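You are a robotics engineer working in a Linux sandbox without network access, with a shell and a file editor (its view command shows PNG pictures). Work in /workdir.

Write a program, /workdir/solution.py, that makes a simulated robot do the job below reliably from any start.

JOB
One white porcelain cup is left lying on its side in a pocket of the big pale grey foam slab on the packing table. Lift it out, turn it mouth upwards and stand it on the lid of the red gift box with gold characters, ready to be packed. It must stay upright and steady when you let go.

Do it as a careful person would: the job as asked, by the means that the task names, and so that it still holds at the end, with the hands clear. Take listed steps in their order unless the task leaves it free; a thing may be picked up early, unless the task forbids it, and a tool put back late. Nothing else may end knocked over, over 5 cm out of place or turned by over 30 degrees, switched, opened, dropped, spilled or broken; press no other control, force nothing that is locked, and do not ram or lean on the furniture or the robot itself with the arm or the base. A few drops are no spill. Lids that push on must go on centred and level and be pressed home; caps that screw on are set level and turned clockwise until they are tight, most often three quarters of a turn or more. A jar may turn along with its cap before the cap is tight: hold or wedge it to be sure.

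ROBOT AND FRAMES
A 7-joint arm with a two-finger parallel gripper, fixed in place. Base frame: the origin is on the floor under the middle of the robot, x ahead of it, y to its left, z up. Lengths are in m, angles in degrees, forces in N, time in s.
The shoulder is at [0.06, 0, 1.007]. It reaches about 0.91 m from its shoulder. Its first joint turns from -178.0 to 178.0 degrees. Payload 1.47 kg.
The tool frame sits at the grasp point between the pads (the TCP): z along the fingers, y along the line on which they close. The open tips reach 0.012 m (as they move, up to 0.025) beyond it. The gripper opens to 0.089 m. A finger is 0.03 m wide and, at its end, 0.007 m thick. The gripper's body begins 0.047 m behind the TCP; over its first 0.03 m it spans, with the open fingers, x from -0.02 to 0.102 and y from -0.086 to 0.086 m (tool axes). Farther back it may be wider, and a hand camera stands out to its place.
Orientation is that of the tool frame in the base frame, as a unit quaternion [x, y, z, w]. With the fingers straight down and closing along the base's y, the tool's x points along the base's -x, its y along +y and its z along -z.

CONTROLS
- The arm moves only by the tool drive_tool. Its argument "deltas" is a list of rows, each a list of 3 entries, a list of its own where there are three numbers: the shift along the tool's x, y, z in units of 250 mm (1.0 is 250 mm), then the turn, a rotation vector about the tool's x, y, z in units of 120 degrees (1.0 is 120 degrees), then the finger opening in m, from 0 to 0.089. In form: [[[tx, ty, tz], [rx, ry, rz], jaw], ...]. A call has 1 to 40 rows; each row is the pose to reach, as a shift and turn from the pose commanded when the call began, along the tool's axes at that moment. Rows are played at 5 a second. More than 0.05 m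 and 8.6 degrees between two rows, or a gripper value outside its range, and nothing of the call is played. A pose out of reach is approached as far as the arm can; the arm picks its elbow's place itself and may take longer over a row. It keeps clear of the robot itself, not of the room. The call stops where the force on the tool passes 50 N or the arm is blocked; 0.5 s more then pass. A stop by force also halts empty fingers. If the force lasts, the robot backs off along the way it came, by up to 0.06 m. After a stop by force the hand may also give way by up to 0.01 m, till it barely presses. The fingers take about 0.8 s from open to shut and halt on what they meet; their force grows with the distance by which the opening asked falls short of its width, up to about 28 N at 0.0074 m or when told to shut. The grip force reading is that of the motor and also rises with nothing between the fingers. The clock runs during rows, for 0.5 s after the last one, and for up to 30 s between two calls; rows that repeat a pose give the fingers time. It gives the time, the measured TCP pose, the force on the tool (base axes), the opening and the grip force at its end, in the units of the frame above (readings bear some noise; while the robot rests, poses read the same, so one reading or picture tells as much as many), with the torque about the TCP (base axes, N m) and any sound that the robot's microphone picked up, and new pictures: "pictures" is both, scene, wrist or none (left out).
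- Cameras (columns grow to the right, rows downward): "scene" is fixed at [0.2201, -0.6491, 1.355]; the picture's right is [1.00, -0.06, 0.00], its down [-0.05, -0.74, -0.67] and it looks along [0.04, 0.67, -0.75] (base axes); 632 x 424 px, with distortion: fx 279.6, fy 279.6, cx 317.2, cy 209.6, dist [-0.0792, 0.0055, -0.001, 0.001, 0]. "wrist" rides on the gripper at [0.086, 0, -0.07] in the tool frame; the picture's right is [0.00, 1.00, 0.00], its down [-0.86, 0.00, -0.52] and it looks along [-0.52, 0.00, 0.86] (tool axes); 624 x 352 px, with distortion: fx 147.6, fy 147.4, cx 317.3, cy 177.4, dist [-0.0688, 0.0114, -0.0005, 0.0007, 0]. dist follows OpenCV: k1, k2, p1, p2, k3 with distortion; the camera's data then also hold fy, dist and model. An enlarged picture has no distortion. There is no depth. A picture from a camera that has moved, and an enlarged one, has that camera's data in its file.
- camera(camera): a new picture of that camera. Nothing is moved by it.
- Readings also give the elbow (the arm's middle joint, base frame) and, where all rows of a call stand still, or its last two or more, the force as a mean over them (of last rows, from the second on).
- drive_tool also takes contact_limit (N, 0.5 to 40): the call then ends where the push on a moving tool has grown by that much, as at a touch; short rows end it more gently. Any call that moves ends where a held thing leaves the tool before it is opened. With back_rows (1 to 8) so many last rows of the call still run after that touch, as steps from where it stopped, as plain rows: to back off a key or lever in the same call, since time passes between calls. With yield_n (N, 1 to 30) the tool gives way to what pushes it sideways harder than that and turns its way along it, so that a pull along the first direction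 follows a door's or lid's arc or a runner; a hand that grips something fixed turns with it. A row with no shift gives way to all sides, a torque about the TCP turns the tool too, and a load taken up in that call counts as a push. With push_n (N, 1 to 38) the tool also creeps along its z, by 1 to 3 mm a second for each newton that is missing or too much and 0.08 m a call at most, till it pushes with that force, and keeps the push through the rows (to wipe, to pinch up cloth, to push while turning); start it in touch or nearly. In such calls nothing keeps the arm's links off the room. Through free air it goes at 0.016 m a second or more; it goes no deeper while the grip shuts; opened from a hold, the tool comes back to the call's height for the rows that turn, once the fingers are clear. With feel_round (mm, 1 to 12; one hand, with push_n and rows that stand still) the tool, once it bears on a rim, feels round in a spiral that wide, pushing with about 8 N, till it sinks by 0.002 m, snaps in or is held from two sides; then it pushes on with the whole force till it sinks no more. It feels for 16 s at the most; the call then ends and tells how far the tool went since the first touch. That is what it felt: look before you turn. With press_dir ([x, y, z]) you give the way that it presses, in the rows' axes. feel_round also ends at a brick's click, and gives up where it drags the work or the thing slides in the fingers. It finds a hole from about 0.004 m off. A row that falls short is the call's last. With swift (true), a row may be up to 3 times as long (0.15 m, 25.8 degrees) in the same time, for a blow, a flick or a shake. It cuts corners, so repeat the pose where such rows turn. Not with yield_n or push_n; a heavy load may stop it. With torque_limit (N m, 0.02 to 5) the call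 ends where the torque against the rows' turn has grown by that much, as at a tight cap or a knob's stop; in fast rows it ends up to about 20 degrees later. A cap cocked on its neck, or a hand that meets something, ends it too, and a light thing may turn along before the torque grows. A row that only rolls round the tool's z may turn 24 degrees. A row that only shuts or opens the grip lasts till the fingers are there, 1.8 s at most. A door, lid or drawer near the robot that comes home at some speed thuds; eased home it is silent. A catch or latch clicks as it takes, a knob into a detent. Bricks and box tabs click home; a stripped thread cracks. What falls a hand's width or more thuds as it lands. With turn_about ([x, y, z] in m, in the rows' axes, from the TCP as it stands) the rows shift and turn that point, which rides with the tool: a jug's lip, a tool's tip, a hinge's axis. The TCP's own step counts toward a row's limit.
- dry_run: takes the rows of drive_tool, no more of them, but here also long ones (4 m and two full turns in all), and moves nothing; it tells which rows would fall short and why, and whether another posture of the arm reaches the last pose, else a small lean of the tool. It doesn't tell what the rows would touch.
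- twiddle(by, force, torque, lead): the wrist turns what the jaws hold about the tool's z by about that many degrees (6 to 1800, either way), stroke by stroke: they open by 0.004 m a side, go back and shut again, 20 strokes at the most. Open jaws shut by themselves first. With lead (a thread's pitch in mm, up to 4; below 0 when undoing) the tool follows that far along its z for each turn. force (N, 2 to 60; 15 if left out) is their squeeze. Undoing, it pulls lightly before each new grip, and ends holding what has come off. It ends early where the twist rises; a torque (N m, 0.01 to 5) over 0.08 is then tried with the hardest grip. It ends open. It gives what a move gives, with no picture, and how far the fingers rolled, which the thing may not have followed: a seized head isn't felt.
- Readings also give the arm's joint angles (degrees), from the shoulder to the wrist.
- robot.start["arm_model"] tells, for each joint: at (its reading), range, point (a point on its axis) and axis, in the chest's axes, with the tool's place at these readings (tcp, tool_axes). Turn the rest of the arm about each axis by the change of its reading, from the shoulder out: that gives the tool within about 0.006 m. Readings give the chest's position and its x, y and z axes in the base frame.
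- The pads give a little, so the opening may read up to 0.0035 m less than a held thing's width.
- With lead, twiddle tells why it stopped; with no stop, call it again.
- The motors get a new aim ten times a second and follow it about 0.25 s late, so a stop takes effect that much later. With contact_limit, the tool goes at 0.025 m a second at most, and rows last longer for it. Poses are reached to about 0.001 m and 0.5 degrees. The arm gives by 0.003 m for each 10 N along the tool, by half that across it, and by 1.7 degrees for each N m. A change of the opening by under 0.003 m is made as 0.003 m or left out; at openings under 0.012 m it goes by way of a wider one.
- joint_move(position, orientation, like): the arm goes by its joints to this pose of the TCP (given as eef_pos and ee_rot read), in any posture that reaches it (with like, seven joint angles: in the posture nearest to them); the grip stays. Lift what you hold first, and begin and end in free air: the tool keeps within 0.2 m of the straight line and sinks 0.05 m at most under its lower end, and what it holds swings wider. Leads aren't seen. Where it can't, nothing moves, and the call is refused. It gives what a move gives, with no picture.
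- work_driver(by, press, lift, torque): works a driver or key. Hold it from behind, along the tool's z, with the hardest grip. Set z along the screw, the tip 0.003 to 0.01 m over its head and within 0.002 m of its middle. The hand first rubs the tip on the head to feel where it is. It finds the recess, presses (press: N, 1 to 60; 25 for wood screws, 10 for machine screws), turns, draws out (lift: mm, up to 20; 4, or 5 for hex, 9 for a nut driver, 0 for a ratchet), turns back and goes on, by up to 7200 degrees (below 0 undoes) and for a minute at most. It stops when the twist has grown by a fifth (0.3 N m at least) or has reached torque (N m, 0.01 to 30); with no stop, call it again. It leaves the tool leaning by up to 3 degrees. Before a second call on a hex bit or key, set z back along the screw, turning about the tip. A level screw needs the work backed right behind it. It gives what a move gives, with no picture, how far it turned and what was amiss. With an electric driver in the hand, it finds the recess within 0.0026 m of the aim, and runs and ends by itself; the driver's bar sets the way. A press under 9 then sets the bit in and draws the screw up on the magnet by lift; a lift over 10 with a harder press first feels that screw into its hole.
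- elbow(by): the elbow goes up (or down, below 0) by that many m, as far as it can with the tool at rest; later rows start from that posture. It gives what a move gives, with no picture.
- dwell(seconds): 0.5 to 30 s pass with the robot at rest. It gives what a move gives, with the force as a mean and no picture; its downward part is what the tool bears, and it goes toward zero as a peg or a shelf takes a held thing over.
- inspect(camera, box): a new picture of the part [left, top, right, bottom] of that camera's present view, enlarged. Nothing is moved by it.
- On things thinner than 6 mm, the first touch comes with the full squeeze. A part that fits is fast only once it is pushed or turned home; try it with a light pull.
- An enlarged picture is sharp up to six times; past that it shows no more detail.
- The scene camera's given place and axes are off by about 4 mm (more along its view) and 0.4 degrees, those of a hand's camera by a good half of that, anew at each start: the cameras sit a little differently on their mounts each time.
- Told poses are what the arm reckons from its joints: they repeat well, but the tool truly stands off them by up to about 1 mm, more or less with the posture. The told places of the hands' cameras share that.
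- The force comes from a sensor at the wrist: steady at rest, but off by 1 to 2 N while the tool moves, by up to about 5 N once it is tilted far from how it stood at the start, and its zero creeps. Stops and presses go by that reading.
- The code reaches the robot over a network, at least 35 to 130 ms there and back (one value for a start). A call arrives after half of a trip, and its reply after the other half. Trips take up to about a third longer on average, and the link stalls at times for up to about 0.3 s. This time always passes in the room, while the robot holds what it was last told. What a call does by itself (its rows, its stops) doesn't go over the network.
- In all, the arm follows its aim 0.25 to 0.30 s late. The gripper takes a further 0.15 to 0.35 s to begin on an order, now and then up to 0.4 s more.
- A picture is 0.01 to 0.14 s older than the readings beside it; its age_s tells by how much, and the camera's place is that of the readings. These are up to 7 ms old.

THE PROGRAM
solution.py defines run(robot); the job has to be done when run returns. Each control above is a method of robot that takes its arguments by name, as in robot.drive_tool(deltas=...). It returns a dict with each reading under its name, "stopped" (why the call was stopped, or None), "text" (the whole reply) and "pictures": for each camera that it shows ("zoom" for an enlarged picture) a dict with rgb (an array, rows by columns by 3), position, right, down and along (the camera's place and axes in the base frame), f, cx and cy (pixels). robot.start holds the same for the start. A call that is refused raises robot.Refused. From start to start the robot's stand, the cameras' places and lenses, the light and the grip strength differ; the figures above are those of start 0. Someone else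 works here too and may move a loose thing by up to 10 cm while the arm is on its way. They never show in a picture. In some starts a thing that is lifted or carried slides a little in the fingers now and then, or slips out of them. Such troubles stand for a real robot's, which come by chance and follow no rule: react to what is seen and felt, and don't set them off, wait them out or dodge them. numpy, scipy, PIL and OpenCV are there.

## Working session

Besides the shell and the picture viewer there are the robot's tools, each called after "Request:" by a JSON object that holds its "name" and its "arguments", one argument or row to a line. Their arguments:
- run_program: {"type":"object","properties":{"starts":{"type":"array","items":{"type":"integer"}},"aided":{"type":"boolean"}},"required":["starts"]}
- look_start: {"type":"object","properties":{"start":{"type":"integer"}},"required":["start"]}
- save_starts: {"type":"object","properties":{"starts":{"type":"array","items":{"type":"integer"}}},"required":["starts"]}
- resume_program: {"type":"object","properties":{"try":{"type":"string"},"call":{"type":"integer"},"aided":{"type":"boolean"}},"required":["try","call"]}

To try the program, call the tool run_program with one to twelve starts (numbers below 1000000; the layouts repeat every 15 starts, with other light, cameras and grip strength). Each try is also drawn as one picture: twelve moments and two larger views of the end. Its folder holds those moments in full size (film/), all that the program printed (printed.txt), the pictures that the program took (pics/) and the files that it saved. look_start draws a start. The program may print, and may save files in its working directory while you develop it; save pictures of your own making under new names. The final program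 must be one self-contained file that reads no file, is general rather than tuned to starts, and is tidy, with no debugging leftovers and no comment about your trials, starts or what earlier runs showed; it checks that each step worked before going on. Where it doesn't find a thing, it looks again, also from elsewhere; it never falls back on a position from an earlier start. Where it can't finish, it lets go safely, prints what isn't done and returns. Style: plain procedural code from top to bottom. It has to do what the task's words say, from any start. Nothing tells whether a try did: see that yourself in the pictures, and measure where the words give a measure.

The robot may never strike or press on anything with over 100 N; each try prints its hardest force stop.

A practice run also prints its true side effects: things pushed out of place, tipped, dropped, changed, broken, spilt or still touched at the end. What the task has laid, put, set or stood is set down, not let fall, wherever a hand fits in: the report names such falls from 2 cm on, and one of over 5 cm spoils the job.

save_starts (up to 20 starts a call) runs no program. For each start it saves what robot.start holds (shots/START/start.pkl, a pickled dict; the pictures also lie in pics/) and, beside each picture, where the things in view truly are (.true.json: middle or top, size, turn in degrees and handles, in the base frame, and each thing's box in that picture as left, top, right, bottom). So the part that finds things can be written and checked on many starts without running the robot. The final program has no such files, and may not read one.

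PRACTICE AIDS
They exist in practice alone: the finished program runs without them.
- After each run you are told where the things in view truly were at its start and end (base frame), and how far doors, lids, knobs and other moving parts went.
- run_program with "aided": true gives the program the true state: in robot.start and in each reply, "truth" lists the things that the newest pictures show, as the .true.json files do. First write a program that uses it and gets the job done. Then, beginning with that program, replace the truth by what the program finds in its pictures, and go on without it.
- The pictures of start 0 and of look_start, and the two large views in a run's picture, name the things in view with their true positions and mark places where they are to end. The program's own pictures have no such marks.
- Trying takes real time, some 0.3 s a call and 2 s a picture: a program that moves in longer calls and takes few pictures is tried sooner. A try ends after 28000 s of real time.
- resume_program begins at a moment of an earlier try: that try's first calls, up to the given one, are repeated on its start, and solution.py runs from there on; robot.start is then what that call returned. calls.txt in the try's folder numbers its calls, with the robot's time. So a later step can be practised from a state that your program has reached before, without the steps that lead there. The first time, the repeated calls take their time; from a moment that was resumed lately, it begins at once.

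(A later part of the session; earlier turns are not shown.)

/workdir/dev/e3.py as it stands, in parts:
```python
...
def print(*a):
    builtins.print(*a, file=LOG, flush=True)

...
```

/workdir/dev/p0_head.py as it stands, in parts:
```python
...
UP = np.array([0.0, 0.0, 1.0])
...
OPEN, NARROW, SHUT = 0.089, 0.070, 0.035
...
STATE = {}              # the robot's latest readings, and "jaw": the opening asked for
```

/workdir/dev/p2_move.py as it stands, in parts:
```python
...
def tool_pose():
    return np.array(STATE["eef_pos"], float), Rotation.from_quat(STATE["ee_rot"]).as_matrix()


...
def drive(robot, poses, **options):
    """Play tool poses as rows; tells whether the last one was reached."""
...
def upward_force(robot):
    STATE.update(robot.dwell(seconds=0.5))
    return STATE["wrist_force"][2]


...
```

```bash
cd /workdir; cat dev/p2_move.py dev/p3_job.py dev/p9_log.py
```

```text
# ---------------------------------------------------------------- moving

def wrap(angle):
    return (angle + 180) % 360 - 180


def level(heading):
    """The level unit vector with this heading."""
    return np.array([np.cos(np.radians(heading)), np.sin(np.radians(heading)), 0.0])


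def bearing(point):
    """Heading from the shoulder to a point."""
    return np.degrees(np.arctan2(point[1] - SHOULDER[1], point[0] - SHOULDER[0]))


def around(radius, heading, height):
    return np.append(SHOULDER, height) + radius * level(heading)


def hand(heading, pitch, roll=0.0):
    """Tool axes. Pitch 0 points down, 90 along the heading with the camera on top."""
    return Rotation.from_euler("ZXY", [heading, roll, -pitch], degrees=True).as_matrix() @ FINGERS_DOWN


def tool_pose():
    return np.array(STATE["eef_pos"], float), Rotation.from_quat(STATE["ee_rot"]).as_matrix()


def polar(position, axes):
    """A pose as radius, bearing, height, heading less bearing, pitch and roll."""
    heading, roll, dip = Rotation.from_matrix(axes @ FINGERS_DOWN).as_euler("ZXY", degrees=True)
    radius = np.linalg.norm(position[:2] - SHOULDER)
    return np.array([radius, bearing(position), position[2], wrap(heading - bearing(position)), -dip, roll])


def arrived(position, axes):
    here, now = tool_pose()
    return np.linalg.norm(here - position) < 0.008 and Rotation.from_matrix(now.T @ axes).magnitude() < 0.06


def drive(robot, poses, **options):
    """Play tool poses as rows; tells whether the last one was reached."""
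    for first in range(0, len(poses), 40):
        origin, now = tool_pose()
        part = poses[first:first + 40]
        rows = [[(now.T @ (position - origin) / 0.25).tolist(),
                 (Rotation.from_matrix(now.T @ axes).as_rotvec(degrees=True) / 120).tolist(),
                 STATE["jaw"]] for position, axes in part]
        STATE.update(robot.drive_tool(deltas=rows, **options))
        if STATE["stopped"] or not arrived(*part[-1]):
            return False
    return True


def move(robot, position, axes=None, pace=0.04):
    """Ease the tool to a pose on an arc round the shoulder, at most `pace` a row."""
    axes = tool_pose()[1] if axes is None else axes
    start = polar(*tool_pose())
    change = polar(position, axes) - start
    way = np.linalg.norm([change[0], np.radians(change[1]) * max(start[0], start[0] + change[0]), change[2]])
    turn = np.linalg.norm([change[1] + change[3], change[4], change[5]])
    share = np.linspace(0, 1, 2 + int(np.ceil(1.5 * max(way, turn / 180) / pace)))[1:]
    stages = start + np.outer(np.append(share * share * (3 - 2 * share), 1), change)
    return drive(robot, [(around(*stage[:3]), hand(stage[1] + stage[3], *stage[4:])) for stage in stages])


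def travel(robot, position, axes):
    """Take the empty hand to a high pose and the arm to a plain, elbow-up posture."""
    here, _ = tool_pose()
    if here[2] < position[2] - 0.1:
        move(robot, here + 0.035 * UP, pace=0.02)
        radius, heading = polar(*tool_pose())[:2]
        move(robot, around(min(radius, 0.62), heading, position[2] - 0.08), hand(heading, LOOK_PITCH))
    try:
        STATE.update(robot.joint_move(position=position.tolist(),
                                      orientation=Rotation.from_matrix(axes).as_quat().tolist(),
                                      like=[float(bearing(position)), 10, 0, 80, 0, 70, 0]))
    except robot.Refused:
        return move(robot, position, axes)
    return arrived(position, axes)


def set_jaw(robot, opening, rows=2):
    STATE["jaw"] = opening
    drive(robot, [tool_pose()] * rows)


def upward_force(robot):
    STATE.update(robot.dwell(seconds=0.5))
    return STATE["wrist_force"][2]


def lower_to_touch(robot, lowest):
    """Sink straight down till something bears the hand, or to this TCP height; tells if it does."""
    free = upward_force(robot)
    for _ in range(6):
        here, axes = tool_pose()
        if here[2] < lowest + 0.001:
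            break
        drops = np.arange(0.001, here[2] - lowest + 0.001, 0.001)
        drive(robot, [(here - drop * UP, axes) for drop in drops], contact_limit=3.0)
        if upward_force(robot) - free > 1.0:
            return True
    return False


def holding():
    return STATE["jaw"] == SHUT and 0.044 < STATE["grip_width"] < 0.062


# ---------------------------------------------------------------- looking

def picture(robot, camera="wrist"):
    return robot.camera(camera=camera)["pictures"][camera]


def close_up(robot, point, radius):
    """An enlarged wrist picture of the surroundings of a point."""
    position, axes = tool_pose()
    start = robot.start["pictures"]["wrist"]
    turn = axes @ Rotation.from_quat(robot.start["ee_rot"]).as_matrix().T
    view = {**start, "position": position + axes @ CAMERA_IN_TOOL,
            **{key: turn @ start[key] for key in ("right", "down", "along")}}
    corners = project(view, point + radius * np.array([view["right"], view["down"], -view["right"], -view["down"]]))
    size = np.array(start["rgb"].shape[1::-1])
    low = np.clip(corners.min(axis=0), 0, size - 40)
    high = np.clip(corners.max(axis=0), low + 40, size)
    return robot.inspect(camera="wrist", box=[int(value) for value in (*low, *high)])["pictures"]["zoom"]


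def eye_pose(point, outward, sideways, height):
    """The tool pose that puts the wrist camera so far from a point, looking down."""
    heading = bearing(point)
    axes = hand(heading, LOOK_PITCH)
    eye = np.append(point[:2], height) + outward * level(heading) + sideways * level(heading + 90)
    return eye - axes @ CAMERA_IN_TOOL, axes


def survey(robot, point):
    """Two enlarged and two wide pictures of the place round a point, from side by side."""
    pair, wide = [], []
    for go, sideways in ((travel, 0.08), (move, -0.08)):
        go(robot, *eye_pose(point, -0.04, sideways, point[2] + 0.37))
        pair.append(close_up(robot, point, 0.24))
        wide.append(picture(robot))
    return pair, wide


def look_around(robot):
    """Pictures of both cameras from one bearing after another, the nearest first."""
    here = bearing(tool_pose()[0])
    for heading in sorted(range(-120, 121, 40), key=lambda angle: abs(angle - here)):
        travel(robot, around(0.5, heading, BENCH_HEIGHT + 0.33), hand(heading, 30))
        yield [picture(robot), picture(robot, "scene")]


def find_slab(robot, pics):
    """The slab with the pictures that it was measured in, or None."""
    for some in itertools.chain([pics], look_around(robot)):
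        for pic in some:
            seen = slab_in(pic, BENCH_HEIGHT)
            if seen is None:
                continue
            guess = np.append(on_level(pic, seen["pockets"], BENCH_HEIGHT).mean(axis=0), BENCH_HEIGHT)
            pair, wide = survey(robot, guess)
            slab = measure_slab(pair, BENCH_HEIGHT)
            if slab is not None:
                return {**slab, "pair": pair, "wide": wide}
    return None


def find_box(robot, pics):
    box = fit_box(pics)
    if box is not None:
        return box
    for some in look_around(robot):
        rough = fit_box(some + pics[:1])
        if rough is not None:
            return fit_box(survey(robot, rough[:3])[1])
    return None


def hidden_below(slab, point):
    """The height under which a pocket hides a cup at this point."""
    return slab["middle"][2] + 0.001 if inside(slab["outline"], point) > 0 else 0.0


def study_cup(robot, spot, slab, box):
    """The cup's pose from three close pictures of a spot, or None."""
    height = max(spot[2] + 0.19, box[2] + 0.15)
    pics = []
    for outward, sideways in ((0.02, -0.07), (-0.05, 0.0), (0.02, 0.07)):
        move(robot, *eye_pose(spot, outward, sideways, height))
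        pics.append(close_up(robot, spot, 0.055))
    for lift in (0.0, -0.02, 0.02):
        cup = fit_cup(pics, spot + lift * UP, floor=hidden_below(slab, spot))
        if cup is not None:
            return cup
    return None


def find_cup(robot, slab, box, last_seen):
    """Search the slab, then round where the cup was last, then round the box."""
    tried = []
    for place in (None, last_seen, box[:3], slab["middle"]):
        if place is None and tried:
            continue
        middle = slab["middle"] if place is None else np.append(place[:2], slab["middle"][2])
        pair = slab["pair"] if place is None else survey(robot, middle)[0]
        spots = cream_spots(pair, slab["tint"], middle[2])
        spots.sort(key=lambda spot: inside(slab["outline"], spot) < 0)
        for spot in spots[:4]:
            if np.linalg.norm(spot[:2] - SHOULDER) > 0.8 or any(np.linalg.norm(spot - old) < 0.015 for old in tried):
                continue
            tried.append(spot)
            cup = study_cup(robot, spot, slab, box)
            if cup is not None:
                return cup
    return None


# ---------------------------------------------------------------- the job

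def tilt(cup):
    return np.degrees(np.arccos(np.clip(cup["axis"][2], -1, 1)))


def lowest(centre, axis):
    """Height of the cup's lowest point."""
    return centre[2] + np.min(CUP_PROFILE @ [axis[2], -np.hypot(axis[0], axis[1])])


def stands_on(cup, box):
    return (tilt(cup) < 12 and inside(box_corners(box)[:4, :2], cup["centre"]) > 0.03
            and abs(cup["centre"][2] - CUP_HALF_HEIGHT - box[2]) < 0.02)


def in_tool(cup):
    position, axes = tool_pose()
    return {"centre": axes.T @ (cup["centre"] - position), "axis": axes.T @ cup["axis"]}


def in_base(held):
    position, axes = tool_pose()
    return {"centre": position + axes @ held["centre"], "axis": axes @ held["axis"]}


def look_at_cup(robot, cup, floor=0.0):
    """The cup as one more close picture shows it near where it is expected, or None."""
    return fit_cup([close_up(robot, cup["centre"], 0.05)], cup["centre"], cup["axis"], floor)


def look_at_held(robot, held):
    """How the cup sits in the fingers now; as before if the picture doesn't tell."""
    cup = look_at_cup(robot, in_base(held))
    return held if cup is None else in_tool(cup)


def pick_up(robot, cup, slab, box):
    """Pinch the cup across its rim from above and lift it clear; gives its pose in the tool or None."""
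    grip = cup["centre"] + 0.014 * cup["axis"]
    towards_mouth = np.degrees(np.arctan2(cup["axis"][1], cup["axis"][0])) - bearing(grip)
    if tilt(cup) < 8:
        towards_mouth = 0.0
    axes = hand(bearing(grip) + np.clip(wrap(towards_mouth), -168, 168), 0)
    floor = hidden_below(slab, grip)
    tips = max(grip[2] - 0.014, floor)

    above = np.append(grip[:2], max(tips, grip[2]) + TIP_REACH + 0.032)
    here, _ = tool_pose()
    if floor == 0 and here[2] > above[2]:
        move(robot, np.append(grip[:2], max(above[2], box[2] + 0.06)), axes)
    if not move(robot, above, axes):
        return None
    seen = look_at_cup(robot, cup, floor)
    if seen is None or np.linalg.norm(seen["centre"] - cup["centre"]) > 0.014:
        return None
    grip[:2] += (seen["centre"] - cup["centre"])[:2] / 2

    STATE["jaw"] = NARROW
    if not move(robot, np.append(grip[:2], tips + TIP_REACH + 0.01), axes, pace=0.01):
        return None
    lower_to_touch(robot, tips + TIP_REACH - (0.012 if tips == floor else 0.0))
    set_jaw(robot, SHUT, rows=3)
    if not holding():
        return None

    held = in_tool(cup)
    held["centre"][1] = 0.0
    rise = max(0.02, (floor or box[2]) + 0.008 - lowest(cup["centre"], cup["axis"]))
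    move(robot, tool_pose()[0] + rise * UP, axes, pace=0.01)
    return look_at_held(robot, held) if holding() else None


def upright_pose(held, foot, heading):
    """The tool pose that holds the cup mouth up with its foot at this point."""
    pitch = np.degrees(np.arctan2(held["axis"][0], -held["axis"][2]))
    roll = -np.degrees(np.arcsin(held["axis"][1]))
    axes = hand(heading, np.clip(pitch, -15, 92), np.clip(roll, -8, 8))
    centre = foot - lowest(np.zeros(3), axes @ held["axis"]) * UP
    return centre - axes @ held["centre"], axes


def landing(box):
    """Where the foot goes and the hand's heading: the hand's thick part has to overhang the lid."""
    across = (box[3] - bearing(box)) % 180 - 90
    heading = bearing(box) + np.clip(across, -22, 22)
    slant = np.radians(across + bearing(box) - heading)
    edge = 0.5 / np.max(np.abs([np.sin(slant), np.cos(slant)]) / BOX_LEVELS[0, :2])
    return box[:3] - (edge - BOX_LEVELS[0, 1] / 2) * level(heading), heading


def carry_to_box(robot, held, box):
    """Turn the cup mouth up and bring it over the lid; gives the cup's hold and the box, or None."""
    height = box[2] + 0.055
    heading = bearing(tool_pose()[0])
    side = 1 if heading > bearing(box) else -1
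    radius = CARRY_RADIUS if held["axis"][0] > 0.5 else CARRY_RADIUS - 0.06
    if not move(robot, *upright_pose(held, around(radius, heading, height), heading), pace=0.025):
        return None
    for turn in (14, 14, 20, -14):
        heading = bearing(box) + side * turn
        if not move(robot, *upright_pose(held, around(radius, heading, height), heading), pace=0.025):
            return None
        seen = fit_box([picture(robot)], box)
        if seen is None:
            continue
        box = seen
        foot, heading = landing(box)
        if not move(robot, *upright_pose(held, foot + 0.04 * UP, heading), pace=0.025):
            return None
        if box_in_place(picture(robot), box):
            return (look_at_held(robot, held), box) if holding() else None
    return None


def let_go(robot):
    """Open gently and draw the fingers back and up, away from the cup."""
    set_jaw(robot, min(OPEN, max(STATE["grip_width"], 0.054) + 0.005))
    set_jaw(robot, 0.078)
    position, axes = tool_pose()
    move(robot, position - 0.03 * axes[:, 2] * [1, 1, 0] + 0.045 * UP, pace=0.015)
    STATE["jaw"] = OPEN


def set_down(robot, held, box):
    """Stand the held cup on the lid and look whether it stays; tells if it does."""
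    foot, heading = landing(box)
    position, axes = upright_pose(held, foot, heading)
    if not move(robot, position + 0.024 * UP, axes, pace=0.012):
        return False
    if not lower_to_touch(robot, position[2] - 0.022) or not holding():
        return False
    expected = in_base(held)["centre"]
    let_go(robot)
    pics = [close_up(robot, expected, 0.05)]
    move(robot, tool_pose()[0] + 0.07 * UP, pace=0.025)
    pics.append(close_up(robot, expected, 0.05))
    cup = fit_cup(pics, expected, UP)
    return cup is not None and stands_on(cup, box)


def put_back(robot, lifted, box):
    """Lower the held cup to where it was taken from, and let go."""
    here, _ = tool_pose()
    move(robot, np.append(here[:2], max(here[2], box[2] + 0.09)), pace=0.02)
    _, _, _, _, pitch, _ = polar(*tool_pose())
    heading = bearing(lifted[0])
    move(robot, around(CARRY_RADIUS - 0.04, heading, box[2] + 0.09), hand(heading, pitch), pace=0.025)
    move(robot, *lifted, pace=0.02)
    if holding():
        lower_to_touch(robot, tool_pose()[0][2] - 0.16)
    let_go(robot)


def run(robot):
    STATE.update(robot.start, jaw=OPEN)
    pics = [robot.start["pictures"]["scene"], robot.start["pictures"]["wrist"]]
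    last_seen = None
    problem = "the cup could not be stood on the lid"
    for attempt in range(ATTEMPTS + 1):
        slab = find_slab(robot, pics)
        if slab is None:
            problem = "the foam slab was not found"
            break
        pics = slab["wide"]
        box = find_box(robot, slab["wide"] + [picture(robot, "scene")])
        if box is None:
            problem = "the red gift box was not found"
            break
        cup = find_cup(robot, slab, box, last_seen)
        if cup is None:
            problem = "the cup was not found"
            break
        if stands_on(cup, box):
            travel(robot, *eye_pose(box[:3], -0.04, 0.0, box[2] + 0.3))
            print("Done: the cup stands mouth up on the lid.")
            return
        if tilt(cup) > 115:
            problem = "the cup lies mouth down, and one grip cannot turn it up"
            break
        if attempt == ATTEMPTS:
            break

        held = pick_up(robot, cup, slab, box)
        if held is not None:
            lifted = tool_pose()
            over = carry_to_box(robot, held, box)
            if over is not None and set_down(robot, *over):
                print("Done: the cup stands mouth up on the lid.")
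                return
            if holding():
                put_back(robot, lifted, box)
        last_seen = tool_pose()[0]
        if STATE["jaw"] != OPEN:
            let_go(robot)
    print(f"Not done: {problem}.")


import pickle, functools, time
_LOG = open("log.txt", "w"); _DATA = []
def _short(v):
        if "rgb" in v: return "pic"
        return "{" + " ".join(k + ":" + _short(x) for k, x in v.items() if k not in ("outline", "pair", "wide")) + "}"
    if isinstance(v, (list, tuple)): return "(" + ",".join(_short(x) for x in v) + ")"
    if isinstance(v, np.ndarray): return "M" if v.ndim > 1 else np.array2string(v, precision=3, suppress_small=True, separator=" ")
    if isinstance(v, (float, np.floating)): return "%.3f" % v
    return str(v)
def _traced(f, keep=False):
    @functools.wraps(f)
    def g(*a, **k):
        t0 = time.process_time(); r = f(*a, **k)
        if keep: _DATA.append((f.__name__, a, k, r))
        if f.__name__ != "move" or not r:
            tr = [t for t in STATE.get("truth", []) if t["name"] == "porcelain cup"]
            print("%5.1f" % STATE["t"], f.__name__, _short(r), "| w", STATE["grip_width"], "z", STATE["eef_pos"][2], "Fz", STATE["wrist_force"][2], "cpu %.1f" % (time.process_time() - t0),
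                  (STATE["joint angles"], STATE["stopped"], _short(a[1])) if f.__name__ == "move" else "", (tr[0]["centre"], tr[0]["tilt"]) if tr else "", file=_LOG, flush=True)
        return r
    return g
for _n in ("measure_slab", "fit_box", "cream_spots", "fit_cup", "box_in_place"): globals()[_n] = _traced(globals()[_n], True)
for _n in ("move", "travel", "lower_to_touch", "pick_up", "look_at_held", "carry_to_box", "set_down", "put_back", "let_go"): globals()[_n] = _traced(globals()[_n])
_run = run
def run(robot):
    try:
        _run(robot)
    finally:
        pickle.dump(_DATA, open("data.pkl", "wb"))
```

```bash
cd /workdir; ls runs; for s in 20 23 24 27; do echo == $s; cat runs/007_start$s/log.txt | cut -c1-260; done
```

```text
002_start4
003_start0
004_start1
004_start2
004_start3
004_start8
005_start10
005_start11
005_start12
005_start13
005_start14
005_start15
005_start5
005_start6
005_start7
005_start9
006_start16
006_start18
007_start20
007_start21
007_start22
007_start23
007_start24
007_start25
007_start26
007_start27
007_start28
007_start29
007_start30
007_start31
== 20
  3.1 travel True | w 0.0889 z 1.078 Fz -0.1 cpu 0.0  
  6.1 measure_slab {middle:[ 0.671 -0.24   0.809] tint:[0.045 0.001]} | w 0.0889 z 1.0778 Fz -0.2 cpu 0.1  
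  6.1 fit_box [ 0.341 -0.621  0.849 45.23 ] | w 0.0889 z 1.0778 Fz -0.2 cpu 0.3  
  6.1 cream_spots ([ 0.652 -0.254  0.808],[ 0.87  -0.234  0.79 ]) | w 0.0889 z 1.0778 Fz -0.2 cpu 0.0  
 12.9 fit_cup {centre:[ 0.648 -0.258  0.806] axis:[0.709 0.701 0.076] support:0.840} | w 0.0889 z 0.907 Fz 0.2 cpu 1.8  
 18.8 fit_cup {centre:[ 0.65  -0.258  0.808] axis:[0.698 0.711 0.081] support:0.942} | w 0.0889 z 0.8616 Fz 0.1 cpu 0.2  
 30.1 lower_to_touch True | w 0.0699 z 0.8223 Fz 1.4 cpu 0.0  
 34.0 fit_cup {centre:[ 0.648 -0.259  0.841] axis:[0.693 0.716 0.084] support:0.889} | w 0.0541 z 0.861 Fz -0.7 cpu 0.3  
 34.0 look_at_held {centre:[-0.015  0.     0.02 ] axis:[ 0.996 -0.018 -0.084]} | w 0.0541 z 0.861 Fz -0.7 cpu 0.3  
 34.0 pick_up {centre:[-0.015  0.     0.02 ] axis:[ 0.996 -0.018 -0.084]} | w 0.0541 z 0.861 Fz -0.7 cpu 0.5  
 47.8 fit_box [ 0.337 -0.618  0.849 45.124] | w 0.0541 z 0.9371 Fz -0.2 cpu 0.1  
 51.1 box_in_place True | w 0.0541 z 0.923 Fz -0.2 cpu 0.0  
 51.1 fit_cup {centre:[ 0.337 -0.618  0.905] axis:[-0.021  0.01   1.   ] support:0.749} | w 0.0541 z 0.923 Fz -0.2 cpu 0.2  
 51.1 look_at_held {centre:[-0.016  0.     0.021] axis:[ 0.994 -0.009 -0.11 ]} | w 0.0541 z 0.923 Fz -0.2 cpu 0.3  
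 51.1 carry_to_box ({centre:[-0.016  0.     0.021] axis:[ 0.994 -0.009 -0.11 ]},[ 0.337 -0.618  0.849 45.124]) | w 0.0541 z 0.923 Fz -0.2 cpu 0.4  
 73.1 lower_to_touch False | w 0.0541 z 0.8838 Fz 0.6 cpu 0.0  
 73.1 set_down False | w 0.0541 z 0.8838 Fz 0.6 cpu 0.0  
107.4 lower_to_touch True | w 0.0541 z 0.8266 Fz 0.7 cpu 0.0  
112.1 let_go None | w 0.078 z 0.8715 Fz 0.0 cpu 0.0  
112.1 put_back None | w 0.078 z 0.8715 Fz 0.0 cpu 0.1  
119.6 travel True | w 0.0889 z 1.0778 Fz 0.0 cpu 0.0  
122.8 measure_slab {middle:[ 0.667 -0.244  0.81 ] tint:[0.047 0.001]} | w 0.0889 z 1.0777 Fz 0.1 cpu 0.2  
122.8 fit_box [ 0.341 -0.621  0.849 45.429] | w 0.0889 z 1.0777 Fz 0.1 cpu 0.2  
122.8 cream_spots ([ 0.649 -0.254  0.814],[ 0.87  -0.234  0.789]) | w 0.0889 z 1.0777 Fz 0.1 cpu 0.0  
129.5 fit_cup {centre:[ 0.647 -0.257  0.806] axis:[0.7   0.705 0.111] support:0.863} | w 0.0889 z 0.9124 Fz 0.1 cpu 2.0  
135.5 fit_cup {centre:[ 0.649 -0.257  0.808] axis:[0.689 0.714 0.122] support:0.926} | w 0.0889 z 0.8629 Fz 0.4 cpu 0.3  
144.6 lower_to_touch True | w 0.0699 z 0.8229 Fz 1.3 cpu 0.0  
148.7 fit_cup {centre:[ 0.647 -0.258  0.842] axis:[0.705 0.701 0.106] support:0.864} | w 0.0541 z 0.8626 Fz -0.3 cpu 0.3  
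148.7 look_at_held {centre:[-0.015 -0.     0.021] axis:[ 0.994  0.009 -0.108]} | w 0.0541 z 0.8626 Fz -0.3 cpu 0.3  
148.7 pick_up {centre:[-0.015 -0.     0.021] axis:[ 0.994  0.009 -0.108]} | w 0.0541 z 0.8626 Fz -0.3 cpu 0.6  
162.9 fit_box [  0.303  -0.617   0.849 134.384] | w 0.0541 z 0.9394 Fz 0.0 cpu 0.1  
166.6 box_in_place False | w 0.0541 z 0.9229 Fz 0.0 cpu 0.0  
170.0 fit_box [ 0.336 -0.615  0.849 46.802] | w 0.0541 z 0.9375 Fz 0.0 cpu 0.2  
173.0 box_in_place True | w 0.0541 z 0.9226 Fz -0.1 cpu 0.0  
173.0 fit_cup {centre:[ 0.336 -0.616  0.905] axis:[-0.022  0.014  1.   ] support:0.774} | w 0.0541 z 0.9226 Fz -0.1 cpu 0.3  
173.0 look_at_held {centre:[-0.015  0.     0.022] axis:[ 0.991  0.011 -0.132]} | w 0.0541 z 0.9226 Fz -0.1 cpu 0.3  
173.0 carry_to_box ({centre:[-0.015  0.     0.022] axis:[ 0.991  0.011 -0.132]},[ 0.336 -0.615  0.849 46.802]) | w 0.0541 z 0.9226 Fz -0.1 cpu 0.7  
185.2 lower_to_touch True | w 0.0541 z 0.8838 Fz 1.1 cpu 0.0  
189.8 let_go None | w 0.078 z 0.9287 Fz 0.0 cpu 0.0  
191.8 fit_cup {centre:[ 0.335 -0.614  0.868] axis:[ 0.005 -0.007  1.   ] support:0.872} | w 0.0889 z 0.9991 Fz 0.1 cpu 0.5  
191.8 set_down True | w 0.0889 z 0.9991 Fz 0.1 cpu 0.5  
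== 23
  3.3 travel True | w 0.0889 z 1.0776 Fz 0.1 cpu 0.0  
  5.8 measure_slab {middle:[ 0.667 -0.248  0.804] tint:[ 0.022 -0.022]} | w 0.0889 z 1.0778 Fz 0.1 cpu 0.1  
  5.8 fit_box [ 0.336 -0.627  0.839 45.886] | w 0.0889 z 1.0778 Fz 0.1 cpu 0.3  
  5.8 cream_spots ([ 0.618 -0.479  0.863],[ 0.655 -0.254  0.802],[ 0.88  -0.235  0.774]) | w 0.0889 z 1.0778 Fz 0.1 cpu 0.0  
 12.9 fit_cup None | w 0.0889 z 0.9608 Fz 0.5 cpu 2.6  
 12.9 fit_cup None | w 0.0889 z 0.9608 Fz 0.5 cpu 2.4  
 12.9 fit_cup None | w 0.0889 z 0.9608 Fz 0.5 cpu 2.5  
 26.2 fit_cup {centre:[ 0.649 -0.257  0.802] axis:[0.703 0.708 0.065] support:0.891} | w 0.0889 z 0.8992 Fz 0.5 cpu 1.8  
 32.0 fit_cup {centre:[ 0.648 -0.258  0.804] axis:[0.701 0.709 0.079] support:0.918} | w 0.0889 z 0.8571 Fz 0.2 cpu 0.2  
 39.9 lower_to_touch True | w 0.0699 z 0.8229 Fz 1.3 cpu 0.0  
 43.9 fit_cup {centre:[ 0.647 -0.256  0.836] axis:[0.674 0.726 0.136] support:0.816} | w 0.0541 z 0.8621 Fz -0.1 cpu 0.3  
 43.9 look_at_held {centre:[-0.014 -0.002  0.026] axis:[ 0.99  -0.034 -0.138]} | w 0.0541 z 0.8621 Fz -0.1 cpu 0.3  
 43.9 pick_up {centre:[-0.014 -0.002  0.026] axis:[ 0.99  -0.034 -0.138]} | w 0.0541 z 0.8621 Fz -0.1 cpu 0.6  
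 57.7 fit_box [ 0.337 -0.626  0.839 47.085] | w 0.0541 z 0.9267 Fz -1.2 cpu 0.1  
 61.0 box_in_place True | w 0.0541 z 0.913 Fz -0.9 cpu 0.0  
 61.0 fit_cup {centre:[ 0.337 -0.627  0.896] axis:[-0.018  0.016  1.   ] support:0.747} | w 0.0541 z 0.913 Fz -0.9 cpu 0.2  
 61.0 look_at_held {centre:[-0.014 -0.002  0.028] axis:[ 0.986 -0.032 -0.162]} | w 0.0541 z 0.913 Fz -0.9 cpu 0.3  
 61.0 carry_to_box ({centre:[-0.014 -0.002  0.028] axis:[ 0.986 -0.032 -0.162]},[ 0.337 -0.626  0.839 47.085]) | w 0.0541 z 0.913 Fz -0.9 cpu 0.4  
 81.2 lower_to_touch False | w 0.0541 z 0.8811 Fz 0.3 cpu 0.0  
 81.2 set_down False | w 0.0541 z 0.8811 Fz 0.3 cpu 0.0  
108.6 lower_to_touch True | w 0.0541 z 0.8503 Fz 0.9 cpu 0.0  
113.5 let_go None | w 0.078 z 0.8953 Fz 0.1 cpu 0.0  
113.5 put_back None | w 0.078 z 0.8953 Fz 0.1 cpu 0.1  
120.5 travel True | w 0.0889 z 1.0786 Fz 0.7 cpu 0.0  
123.0 measure_slab {middle:[ 0.672 -0.251  0.804] tint:[ 0.024 -0.023]} | w 0.0889 z 1.0771 Fz 0.0 cpu 0.1  
123.0 fit_box [ 0.336 -0.627  0.838 45.698] | w 0.0889 z 1.0771 Fz 0.0 cpu 0.3  
123.0 cream_spots ([ 0.654 -0.252  0.811],[ 0.612 -0.451  0.899],[ 0.613 -0.59   0.756],[ 0.88  -0.236  0.777]) | w 0.0889 z 1.0771 Fz 0.0 cpu 0.0  
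129.9 fit_cup {centre:[ 0.646 -0.259  0.816] axis:[0.421 0.423 0.802] support:0.833} | w 0.0889 z 0.9097 Fz 0.5 cpu 2.2  
136.2 fit_cup {centre:[ 0.643 -0.262  0.816] axis:[0.463 0.395 0.794] support:0.894} | w 0.0889 z 0.879 Fz 0.3 cpu 0.2  
143.6 lower_to_touch False | w 0.0699 z 0.8317 Fz 0.0 cpu 0.0  
147.1 fit_cup {centre:[ 0.641 -0.261  0.836] axis:[0.466 0.47  0.749] support:0.866} | w 0.0536 z 0.852 Fz -0.2 cpu 0.2  
147.1 look_at_held {centre:[-0.011 -0.002  0.016] axis:[ 0.661 -0.004 -0.75 ]} | w 0.0536 z 0.852 Fz -0.2 cpu 0.3  
147.1 pick_up {centre:[-0.011 -0.002  0.016] axis:[ 0.661 -0.004 -0.75 ]} | w 0.0536 z 0.852 Fz -0.2 cpu 0.5  
159.0 fit_box [ 0.334 -0.624  0.838 44.553] | w 0.0536 z 0.9287 Fz -0.3 cpu 0.1  
162.3 box_in_place True | w 0.0536 z 0.9138 Fz -0.5 cpu 0.0  
162.3 fit_cup {centre:[ 0.332 -0.623  0.903] axis:[-0.061  0.036  0.997] support:0.889} | w 0.0536 z 0.9138 Fz -0.5 cpu 0.3  
162.3 look_at_held {centre:[-0.006 -0.002  0.008] axis:[ 0.611  0.015 -0.791]} | w 0.0536 z 0.9138 Fz -0.5 cpu 0.3  
162.3 carry_to_box ({centre:[-0.006 -0.002  0.008] axis:[ 0.611  0.015 -0.791]},[ 0.334 -0.624  0.838 44.553]) | w 0.0536 z 0.9138 Fz -0.5 cpu 0.5  
181.8 lower_to_touch False | w 0.0536 z 0.8773 Fz 0.6 cpu 0.0  
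181.8 set_down False | w 0.0536 z 0.8773 Fz 0.6 cpu 0.0  
211.3 lower_to_touch True | w 0.0536 z 0.8269 Fz 0.8 cpu 0.0  
216.1 let_go None | w 0.0785 z 0.8714 Fz 0.3 cpu 0.0  
216.1 put_back None | w 0.0785 z 0.8714 Fz 0.3 cpu 0.1  
223.7 travel True | w 0.0889 z 1.0774 Fz 0.3 cpu 0.0  
226.8 measure_slab {middle:[ 0.673 -0.25   0.804] tint:[ 0.024 -0.023]} | w 0.0889 z 1.0787 Fz 0.1 cpu 0.2  
226.8 fit_box [ 0.335 -0.626  0.839 44.554] | w 0.0889 z 1.0787 Fz 0.1 cpu 0.4  
226.8 cream_spots ([ 0.653 -0.25   0.822],[ 0.879 -0.236  0.776]) | w 0.0889 z 1.0787 Fz 0.1 cpu 0.0  
233.8 fit_cup {centre:[ 0.65  -0.257  0.827] axis:[ 0.053  0.203 -0.978] support:0.681} | w 0.0889 z 0.9187 Fz 0.3 cpu 2.9  
== 24
  3.2 travel True | w 0.0887 z 1.0776 Fz -0.1 cpu 0.0  
  5.9 measure_slab {middle:[ 0.674 -0.251  0.803] tint:[0.055 0.023]} | w 0.0887 z 1.0786 Fz -0.1 cpu 0.2  
  5.9 fit_box [ 0.342 -0.618  0.846 45.84 ] | w 0.0887 z 1.0786 Fz -0.1 cpu 0.3  
  5.9 cream_spots ([ 0.653 -0.256  0.801],[ 0.878 -0.237  0.775]) | w 0.0887 z 1.0786 Fz -0.1 cpu 0.0  
 13.2 fit_cup {centre:[ 0.648 -0.259  0.799] axis:[0.704 0.706 0.079] support:0.907} | w 0.0887 z 0.904 Fz -0.2 cpu 2.0  
 19.5 fit_cup {centre:[ 0.648 -0.261  0.801] axis:[0.698 0.711 0.086] support:0.948} | w 0.0887 z 0.8557 Fz 0.1 cpu 0.2  
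 29.6 lower_to_touch True | w 0.0699 z 0.8231 Fz 1.2 cpu 0.0  
 34.0 fit_cup {centre:[ 0.647 -0.262  0.836] axis:[0.7   0.709 0.087] support:0.871} | w 0.054 z 0.863 Fz -0.5 cpu 0.3  
 34.0 look_at_held {centre:[-0.017 -0.     0.027] axis:[ 0.996 -0.003 -0.085]} | w 0.054 z 0.863 Fz -0.5 cpu 0.3  
 34.0 pick_up {centre:[-0.017 -0.     0.027] axis:[ 0.996 -0.003 -0.085]} | w 0.054 z 0.863 Fz -0.5 cpu 0.6  
 48.2 fit_box [ 0.341 -0.625  0.846 45.048] | w 0.054 z 0.9357 Fz -0.3 cpu 0.1  
 51.6 box_in_place True | w 0.054 z 0.9209 Fz -0.4 cpu 0.0  
 51.6 fit_cup {centre:[ 0.342 -0.626  0.903] axis:[-0.011 -0.002  1.   ] support:0.793} | w 0.054 z 0.9209 Fz -0.4 cpu 0.3  
 51.6 look_at_held {centre:[-0.016  0.001  0.028] axis:[ 0.996  0.002 -0.093]} | w 0.054 z 0.9209 Fz -0.4 cpu 0.3  
 51.6 carry_to_box ({centre:[-0.016  0.001  0.028] axis:[ 0.996  0.002 -0.093]},[ 0.341 -0.625  0.846 45.048]) | w 0.054 z 0.9209 Fz -0.4 cpu 0.4  
 74.2 lower_to_touch False | w 0.054 z 0.8818 Fz 0.3 cpu 0.0  
 74.2 set_down False | w 0.054 z 0.8818 Fz 0.3 cpu 0.0  
110.0 lower_to_touch True | w 0.054 z 0.8261 Fz 1.2 cpu 0.0  
114.9 let_go None | w 0.0781 z 0.871 Fz -0.3 cpu 0.0  
114.9 put_back None | w 0.0781 z 0.871 Fz -0.3 cpu 0.1  
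122.6 travel True | w 0.0887 z 1.0783 Fz -0.4 cpu 0.0  
125.8 measure_slab {middle:[ 0.671 -0.246  0.803] tint:[0.055 0.023]} | w 0.0887 z 1.0775 Fz 0.0 cpu 0.1  
125.8 fit_box [ 0.342 -0.617  0.846 45.812] | w 0.0887 z 1.0775 Fz 0.0 cpu 0.3  
125.8 cream_spots ([ 0.652 -0.256  0.806],[ 0.87  -0.238  0.786]) | w 0.0887 z 1.0775 Fz 0.0 cpu 0.0  
133.1 fit_cup {centre:[ 0.648 -0.259  0.799] axis:[0.711 0.693 0.12 ] support:0.859} | w 0.0887 z 0.9029 Fz -0.4 cpu 2.1  
139.4 fit_cup {centre:[ 0.648 -0.261  0.801] axis:[0.697 0.707 0.121] support:0.953} | w 0.0887 z 0.8568 Fz -0.1 cpu 0.3  
152.1 lower_to_touch True | w 0.0699 z 0.8228 Fz 1.2 cpu 0.0  
156.4 fit_cup {centre:[ 0.647 -0.261  0.835] axis:[0.694 0.712 0.105] support:0.887} | w 0.054 z 0.8622 Fz -0.7 cpu 0.3  
156.4 look_at_held {centre:[-0.016  0.     0.027] axis:[ 0.994 -0.027 -0.108]} | w 0.054 z 0.8622 Fz -0.7 cpu 0.3  
156.4 pick_up {centre:[-0.016  0.     0.027] axis:[ 0.994 -0.027 -0.108]} | w 0.054 z 0.8622 Fz -0.7 cpu 0.6  
171.0 fit_box [ 0.342 -0.624  0.846 45.171] | w 0.054 z 0.9361 Fz -0.6 cpu 0.1  
174.4 box_in_place True | w 0.054 z 0.9205 Fz -0.4 cpu 0.0  
174.4 fit_cup {centre:[ 0.342 -0.625  0.902] axis:[-0.019  0.005  1.   ] support:0.771} | w 0.054 z 0.9205 Fz -0.4 cpu 0.3  
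174.4 look_at_held {centre:[-0.016  0.001  0.029] axis:[ 0.992 -0.021 -0.128]} | w 0.054 z 0.9205 Fz -0.4 cpu 0.3  
174.4 carry_to_box ({centre:[-0.016  0.001  0.029] axis:[ 0.992 -0.021 -0.128]},[ 0.342 -0.624  0.846 45.171]) | w 0.054 z 0.9205 Fz -0.4 cpu 0.4  
186.8 lower_to_touch True | w 0.054 z 0.882 Fz 0.8 cpu 0.0  
191.9 let_go None | w 0.0781 z 0.927 Fz 0.1 cpu 0.0  
194.0 fit_cup {centre:[ 0.341 -0.623  0.864] axis:[0.004 0.    1.   ] support:0.882} | w 0.0887 z 0.9968 Fz 0.0 cpu 0.5  
194.0 set_down True | w 0.0887 z 0.9968 Fz 0.0 cpu 0.6  
== 27
  3.4 travel True | w 0.0887 z 1.0784 Fz -0.6 cpu 0.0  
  5.9 measure_slab {middle:[ 0.643 -0.297  0.807] tint:[-0.01  -0.027]} | w 0.0887 z 1.077 Fz -0.5 cpu 0.1  
  5.9 fit_box [ 0.337 -0.622  0.843 43.797] | w 0.0887 z 1.077 Fz -0.5 cpu 0.3  
  5.9 cream_spots () | w 0.0887 z 1.077 Fz -0.5 cpu 0.0  
  5.9 cream_spots () | w 0.0887 z 1.077 Fz -0.5 cpu 0.0  
  8.0 travel True | w 0.0887 z 1.0848 Fz 0.1 cpu 0.0  
 10.4 cream_spots ([ 0.464 -0.703  0.746],[ 0.002 -0.845  0.8  ],[ 0.579 -0.592  0.731]) | w 0.0887 z 1.086 Fz 0.0 cpu 0.0  
 18.0 fit_cup None | w 0.0887 z 0.9004 Fz -0.4 cpu 2.7  
 18.0 fit_cup None | w 0.0887 z 0.9004 Fz -0.4 cpu 2.6  
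 18.0 fit_cup None | w 0.0887 z 0.9004 Fz -0.4 cpu 2.5  
 31.6 travel True | w 0.0887 z 1.0847 Fz -0.5 cpu 0.0  
 34.7 cream_spots ([ 0.691 -0.44   0.816]) | w 0.0887 z 1.085 Fz -0.7 cpu 0.0  
 41.4 fit_cup None | w 0.0887 z 0.9151 Fz -0.6 cpu 2.5  
 41.4 fit_cup None | w 0.0887 z 0.9151 Fz -0.6 cpu 1.4  
 41.4 fit_cup None | w 0.0887 z 0.9151 Fz -0.6 cpu 2.6  
```

```bash
cd /workdir; ls runs/007_start20; cat runs/007_start20/calls.txt | cut -c1-300 | sed -n 1,62p; for s in 29 30 21 26 28; do echo == $s; grep -E "lower_to|set_down|False|None" runs/007_start$s/log.txt | cut -c1-200; done
```

```text
calls.txt
data.pkl
film
film.png
log.txt
pics
printed.txt
solution.py
1 3.1 s joint_move
2 3.1 s inspect
3 3.2 s camera
4 6.1 s drive_tool
5 6.2 s inspect
6 6.2 s camera
7 6.4 s camera
8 9.3 s drive_tool
9 9.3 s inspect
10 11.1 s drive_tool
11 11.1 s inspect
12 12.9 s drive_tool
13 12.9 s inspect
14 18.8 s drive_tool
15 18.8 s inspect
16 20.8 s drive_tool
17 21.8 s dwell
18 26.5 s drive_tool
19 27.6 s dwell
20 29.0 s drive_tool
21 30.1 s dwell
22 31.8 s drive_tool
23 34.0 s drive_tool
24 34.0 s inspect
25 42.7 s drive_tool
26 47.8 s drive_tool
27 47.9 s camera
28 51.1 s drive_tool
29 51.2 s camera
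30 51.2 s inspect
31 52.9 s drive_tool
32 53.9 s dwell
33 59.9 s drive_tool
34 61.0 s dwell
35 62.4 s drive_tool
36 63.4 s dwell
37 64.8 s drive_tool
38 65.8 s dwell
39 67.1 s drive_tool
40 68.2 s dwell
41 69.6 s drive_tool
42 70.6 s dwell
43 72.1 s drive_tool
44 73.1 s dwell
45 75.1 s drive_tool
46 82.2 s drive_tool
47 90.8 s drive_tool
48 92.8 s drive_tool
49 93.8 s dwell
50 101.6 s drive_tool
51 102.7 s dwell
52 104.0 s drive_tool
53 105.0 s dwell
54 106.4 s drive_tool
55 107.4 s dwell
56 108.8 s drive_tool
57 110.2 s drive_tool
58 112.1 s drive_tool
59 113.7 s drive_tool
60 117.7 s drive_tool
61 119.6 s joint_move
62 119.6 s inspect
== 29
 27.3 lower_to_touch True | w 0.0699 z 0.8234 Fz 1.0 cpu 0.0  
 69.3 lower_to_touch False | w 0.054 z 0.8836 Fz -0.8 cpu 0.0  
 69.3 set_down False | w 0.054 z 0.8836 Fz -0.8 cpu 0.0  
106.9 lower_to_touch True | w 0.054 z 0.8269 Fz 0.9 cpu 0.0  
111.5 let_go None | w 0.078 z 0.8714 Fz -0.3 cpu 0.0  
111.5 put_back None | w 0.078 z 0.8714 Fz -0.3 cpu 0.1  
147.5 lower_to_touch True | w 0.0699 z 0.8232 Fz 1.2 cpu 0.0  
180.8 lower_to_touch True | w 0.054 z 0.8851 Fz -0.5 cpu 0.0  
186.1 let_go None | w 0.078 z 0.9299 Fz -1.4 cpu 0.0  
188.2 set_down True | w 0.0888 z 0.9999 Fz -1.4 cpu 0.6  
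== 30
 26.9 lower_to_touch True | w 0.0701 z 0.8233 Fz 1.4 cpu 0.0  
 68.8 lower_to_touch False | w 0.0541 z 0.8851 Fz 0.0 cpu 0.0  
 68.8 set_down False | w 0.0541 z 0.8851 Fz 0.0 cpu 0.0  
110.5 lower_to_touch False | w 0.0541 z 0.8275 Fz 0.5 cpu 0.0  
115.4 let_go None | w 0.0781 z 0.8716 Fz 0.1 cpu 0.0  
115.4 put_back None | w 0.0781 z 0.8716 Fz 0.1 cpu 0.1  
116.8 move False | w 0.0888 z 0.8716 Fz 0.2 cpu 0.0 ([-20.3, 70.1, 0.9, 22.5, -1.0, 87.4, -65.1], None, '[ 0.731 -0.247  0.907]') 
152.3 lower_to_touch True | w 0.0701 z 0.823 Fz 1.9 cpu 0.0  
194.7 lower_to_touch False | w 0.0541 z 0.8859 Fz -0.1 cpu 0.0  
194.7 set_down False | w 0.0541 z 0.8859 Fz -0.1 cpu 0.0  
236.2 lower_to_touch False | w 0.0541 z 0.8278 Fz 0.3 cpu 0.0  
241.9 let_go None | w 0.0781 z 0.8719 Fz -0.3 cpu 0.0  
241.9 put_back None | w 0.0781 z 0.8719 Fz -0.3 cpu 0.1  
243.3 move False | w 0.0888 z 0.8719 Fz -0.2 cpu 0.0 ([-21.1, 71.9, 5.0, 19.2, -4.7, 89.0, -64.2], None, '[ 0.73  -0.247  0.907]') 
279.2 lower_to_touch True | w 0.0701 z 0.8238 Fz 1.6 cpu 0.0  
311.2 lower_to_touch True | w 0.0541 z 0.8871 Fz 0.2 cpu 0.0  
316.2 let_go None | w 0.0781 z 0.9317 Fz -0.9 cpu 0.0  
318.3 set_down True | w 0.0888 z 1.0016 Fz -1.0 cpu 0.8  
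== 21
 29.8 lower_to_touch True | w 0.07 z 0.8227 Fz 1.5 cpu 0.0  
 73.9 lower_to_touch True | w 0.0539 z 0.8816 Fz 0.6 cpu 0.0  
 78.9 let_go None | w 0.0781 z 0.9262 Fz -0.5 cpu 0.0  
 81.0 set_down True | w 0.0889 z 0.9965 Fz -0.5 cpu 0.6  
== 26
 27.0 lower_to_touch True | w 0.07 z 0.8233 Fz 1.9 cpu 0.0  
 65.1 lower_to_touch True | w 0.054 z 0.8818 Fz 0.7 cpu 0.0  
 69.8 let_go None | w 0.078 z 0.9267 Fz -0.4 cpu 0.0  
 71.8 set_down True | w 0.0888 z 0.9974 Fz -0.4 cpu 0.6  
== 28
 13.4 fit_cup None | w 0.0888 z 0.9702 Fz -0.1 cpu 2.6  
 13.4 fit_cup None | w 0.0888 z 0.9702 Fz -0.1 cpu 2.6  
 13.4 fit_cup None | w 0.0888 z 0.9702 Fz -0.1 cpu 2.6  
 41.8 lower_to_touch True | w 0.0699 z 0.8224 Fz 1.5 cpu 0.0  
 72.1 lower_to_touch True | w 0.054 z 0.8815 Fz 0.3 cpu 0.0  
 77.5 let_go None | w 0.078 z 0.9263 Fz -0.7 cpu 0.0  
 79.6 set_down True | w 0.0888 z 0.9962 Fz -0.6 cpu 0.5  
```

```bash
cd /workdir; cat > dev/x1.py <<'EOF'

def run(robot):
    STATE.update(robot.start, jaw=SHUT)
    free = upward_force(robot)
    print("free", free, STATE["eef_pos"])
    for k in range(5):
        here, axes = tool_pose()
        drops = np.arange(0.001, 0.04, 0.001)
        drive(robot, [(here - drop * UP, axes) for drop in drops], contact_limit=3.0)
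        print(STATE["text"])
        print("->", upward_force(robot) - free, STATE["eef_pos"], STATE["moment"])
    for k in range(4):
        here, axes = tool_pose()
        drive(robot, [(here - 0.0005 * UP, axes)] * 2)
        print("plain", STATE["stopped"], upward_force(robot) - free, STATE["eef_pos"], STATE["moment"])
EOF
sh dev/mk.sh dev/x1.py; cat dev/mk.sh
```

```text
cd /workdir; cat dev/p0_head.py dev/p1_see.py dev/p2_move.py dev/p3_job.py "$@" > solution.py
```

Request:
{"name": "resume_program", "arguments": {
  "try": "007_start20",
  "call": 31
}}

```text
start 20: the program ran to its end; ended at 79 s after 19 calls; force stops 0; side effects: white cup is still touched; picture: runs/008_start20/film.png
truly, at the start (base frame, m): porcelain cup middle [0.65, -0.259, 0.803], turned 115.0 degrees; small gift box lid middle [0.34, -0.622, 0.837], turned -135.0 degrees
truly, at the end (base frame, m): porcelain cup middle [0.34, -0.62, 0.867], turned -30.0 degrees; small gift box lid middle [0.34, -0.622, 0.837], turned -135.0 degrees; tasting bowl middle [0.424, -0.764, 0.773], turned -135.0 degrees; tea dish middle [0.523, -0.65, 0.759], turned -135.0 degrees; tea cup middle [0.495, -0.919, 0.767], turned -135.0 degrees; worn gift box lid middle [0.666, -0.81, 0.82], turned -133.0 degrees; foam insert middle [0.584, -0.309, 0.778], turned -45.0 degrees; worn gift box middle [0.666, -0.81, 0.789], turned -133.0 degrees; tea timer middle [0.0, -0.849, 0.767], turned -135.0 degrees
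truly, parts that move: dial turns from 0 (shut) to 355 (open) degrees: 0 at the start, 0 to 0 on the way, 0 at the end
ts allow a turn about the tool's z of: [310.0, -280.0]
chest position: [-0.0, -0.0001, 1.007]
chest axes: [[1.0, 0.0, 0.0], [0.0, 1.0, 0.0], [0.0, 0.0, 1.0]]
stopped in row 4: the force on the tool changed by as much as was asked; the commanded pose now lies on the row's line, as far along as the tool got
-> 0.7 [0.3238, -0.6046, 0.8843] [0.0, 0.03, 0.05]
t: 64.8
eef_pos: [0.3236, -0.6044, 0.8841]
ee_rot: [0.684, -0.288, 0.621, 0.253]
wrist_force: [-0.7, 0.1, 1.3]
moment: [0.04, 0.06, 0.07]
grip_width: 0.0541
gripper_force: 26.0
joint angles: [-137.2, 100.9, 81.1, 124.0, -5.2, -33.1, -96.1]
elbow: [-0.115, -0.232, 0.9439]
joints allow a turn about the tool's z of: [310.0, -280.0]
chest position: [-0.0, -0.0001, 1.007]
chest axes: [[1.0, 0.0, 0.0], [0.0, 1.0, 0.0], [0.0, 0.0, 1.0]]
stopped in row 4: the force on the tool changed by as much as was asked; the commanded pose now lies on the row's line, as far along as the tool got
-> 0.7 [0.3236, -0.6044, 0.8841] [0.04, 0.05, 0.05]
t: 67.3
eef_pos: [0.3235, -0.6044, 0.8841]
ee_rot: [0.684, -0.288, 0.621, 0.253]
wrist_force: [-0.8, 0.1, 1.1]
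moment: [0.02, 0.03, 0.06]
grip_width: 0.0541
gripper_force: 25.5
joint angles: [-137.2, 100.8, 81.0, 124.1, -5.3, -33.1, -96.0]
elbow: [-0.115, -0.233, 0.944]
joints allow a turn about the tool's z of: [310.0, -280.0]
chest position: [-0.0, -0.0001, 1.007]
chest axes: [[1.0, 0.0, 0.0], [0.0, 1.0, 0.0], [0.0, 0.0, 1.0]]
stopped in row 4: the force on the tool changed by as much as was asked; the commanded pose now lies on the row's line, as far along as the tool got
-> 0.9 [0.3236, -0.6044, 0.8841] [0.02, 0.04, 0.08]
t: 69.7
eef_pos: [0.3235, -0.6043, 0.884]
ee_rot: [0.684, -0.288, 0.621, 0.253]
wrist_force: [-0.7, 0.2, 1.3]
moment: [0.02, 0.04, 0.04]
grip_width: 0.0541
gripper_force: 26.4
joint angles: [-137.2, 100.8, 80.9, 124.1, -5.4, -33.1, -95.8]
elbow: [-0.115, -0.233, 0.944]
joints allow a turn about the tool's z of: [310.0, -280.0]
chest position: [-0.0, -0.0001, 1.007]
chest axes: [[1.0, 0.0, 0.0], [0.0, 1.0, 0.0], [0.0, 0.0, 1.0]]
stopped in row 4: the force on the tool changed by as much as was asked; the commanded pose now lies on the row's line, as far along as the tool got
-> 0.9 [0.3235, -0.6043, 0.8841] [0.02, 0.05, 0.05]
plain None 2.9 [0.3235, -0.6042, 0.884] [0.02, 0.0, 0.06]
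plain None 2.9 [0.3235, -0.6043, 0.884] [0.0, 0.01, 0.02]
plain None 3.9 [0.3236, -0.6043, 0.8841] [-0.02, -0.05, 0.07]
plain None 3.8 [0.3236, -0.6043, 0.8841] [-0.03, -0.05, 0.06]
```

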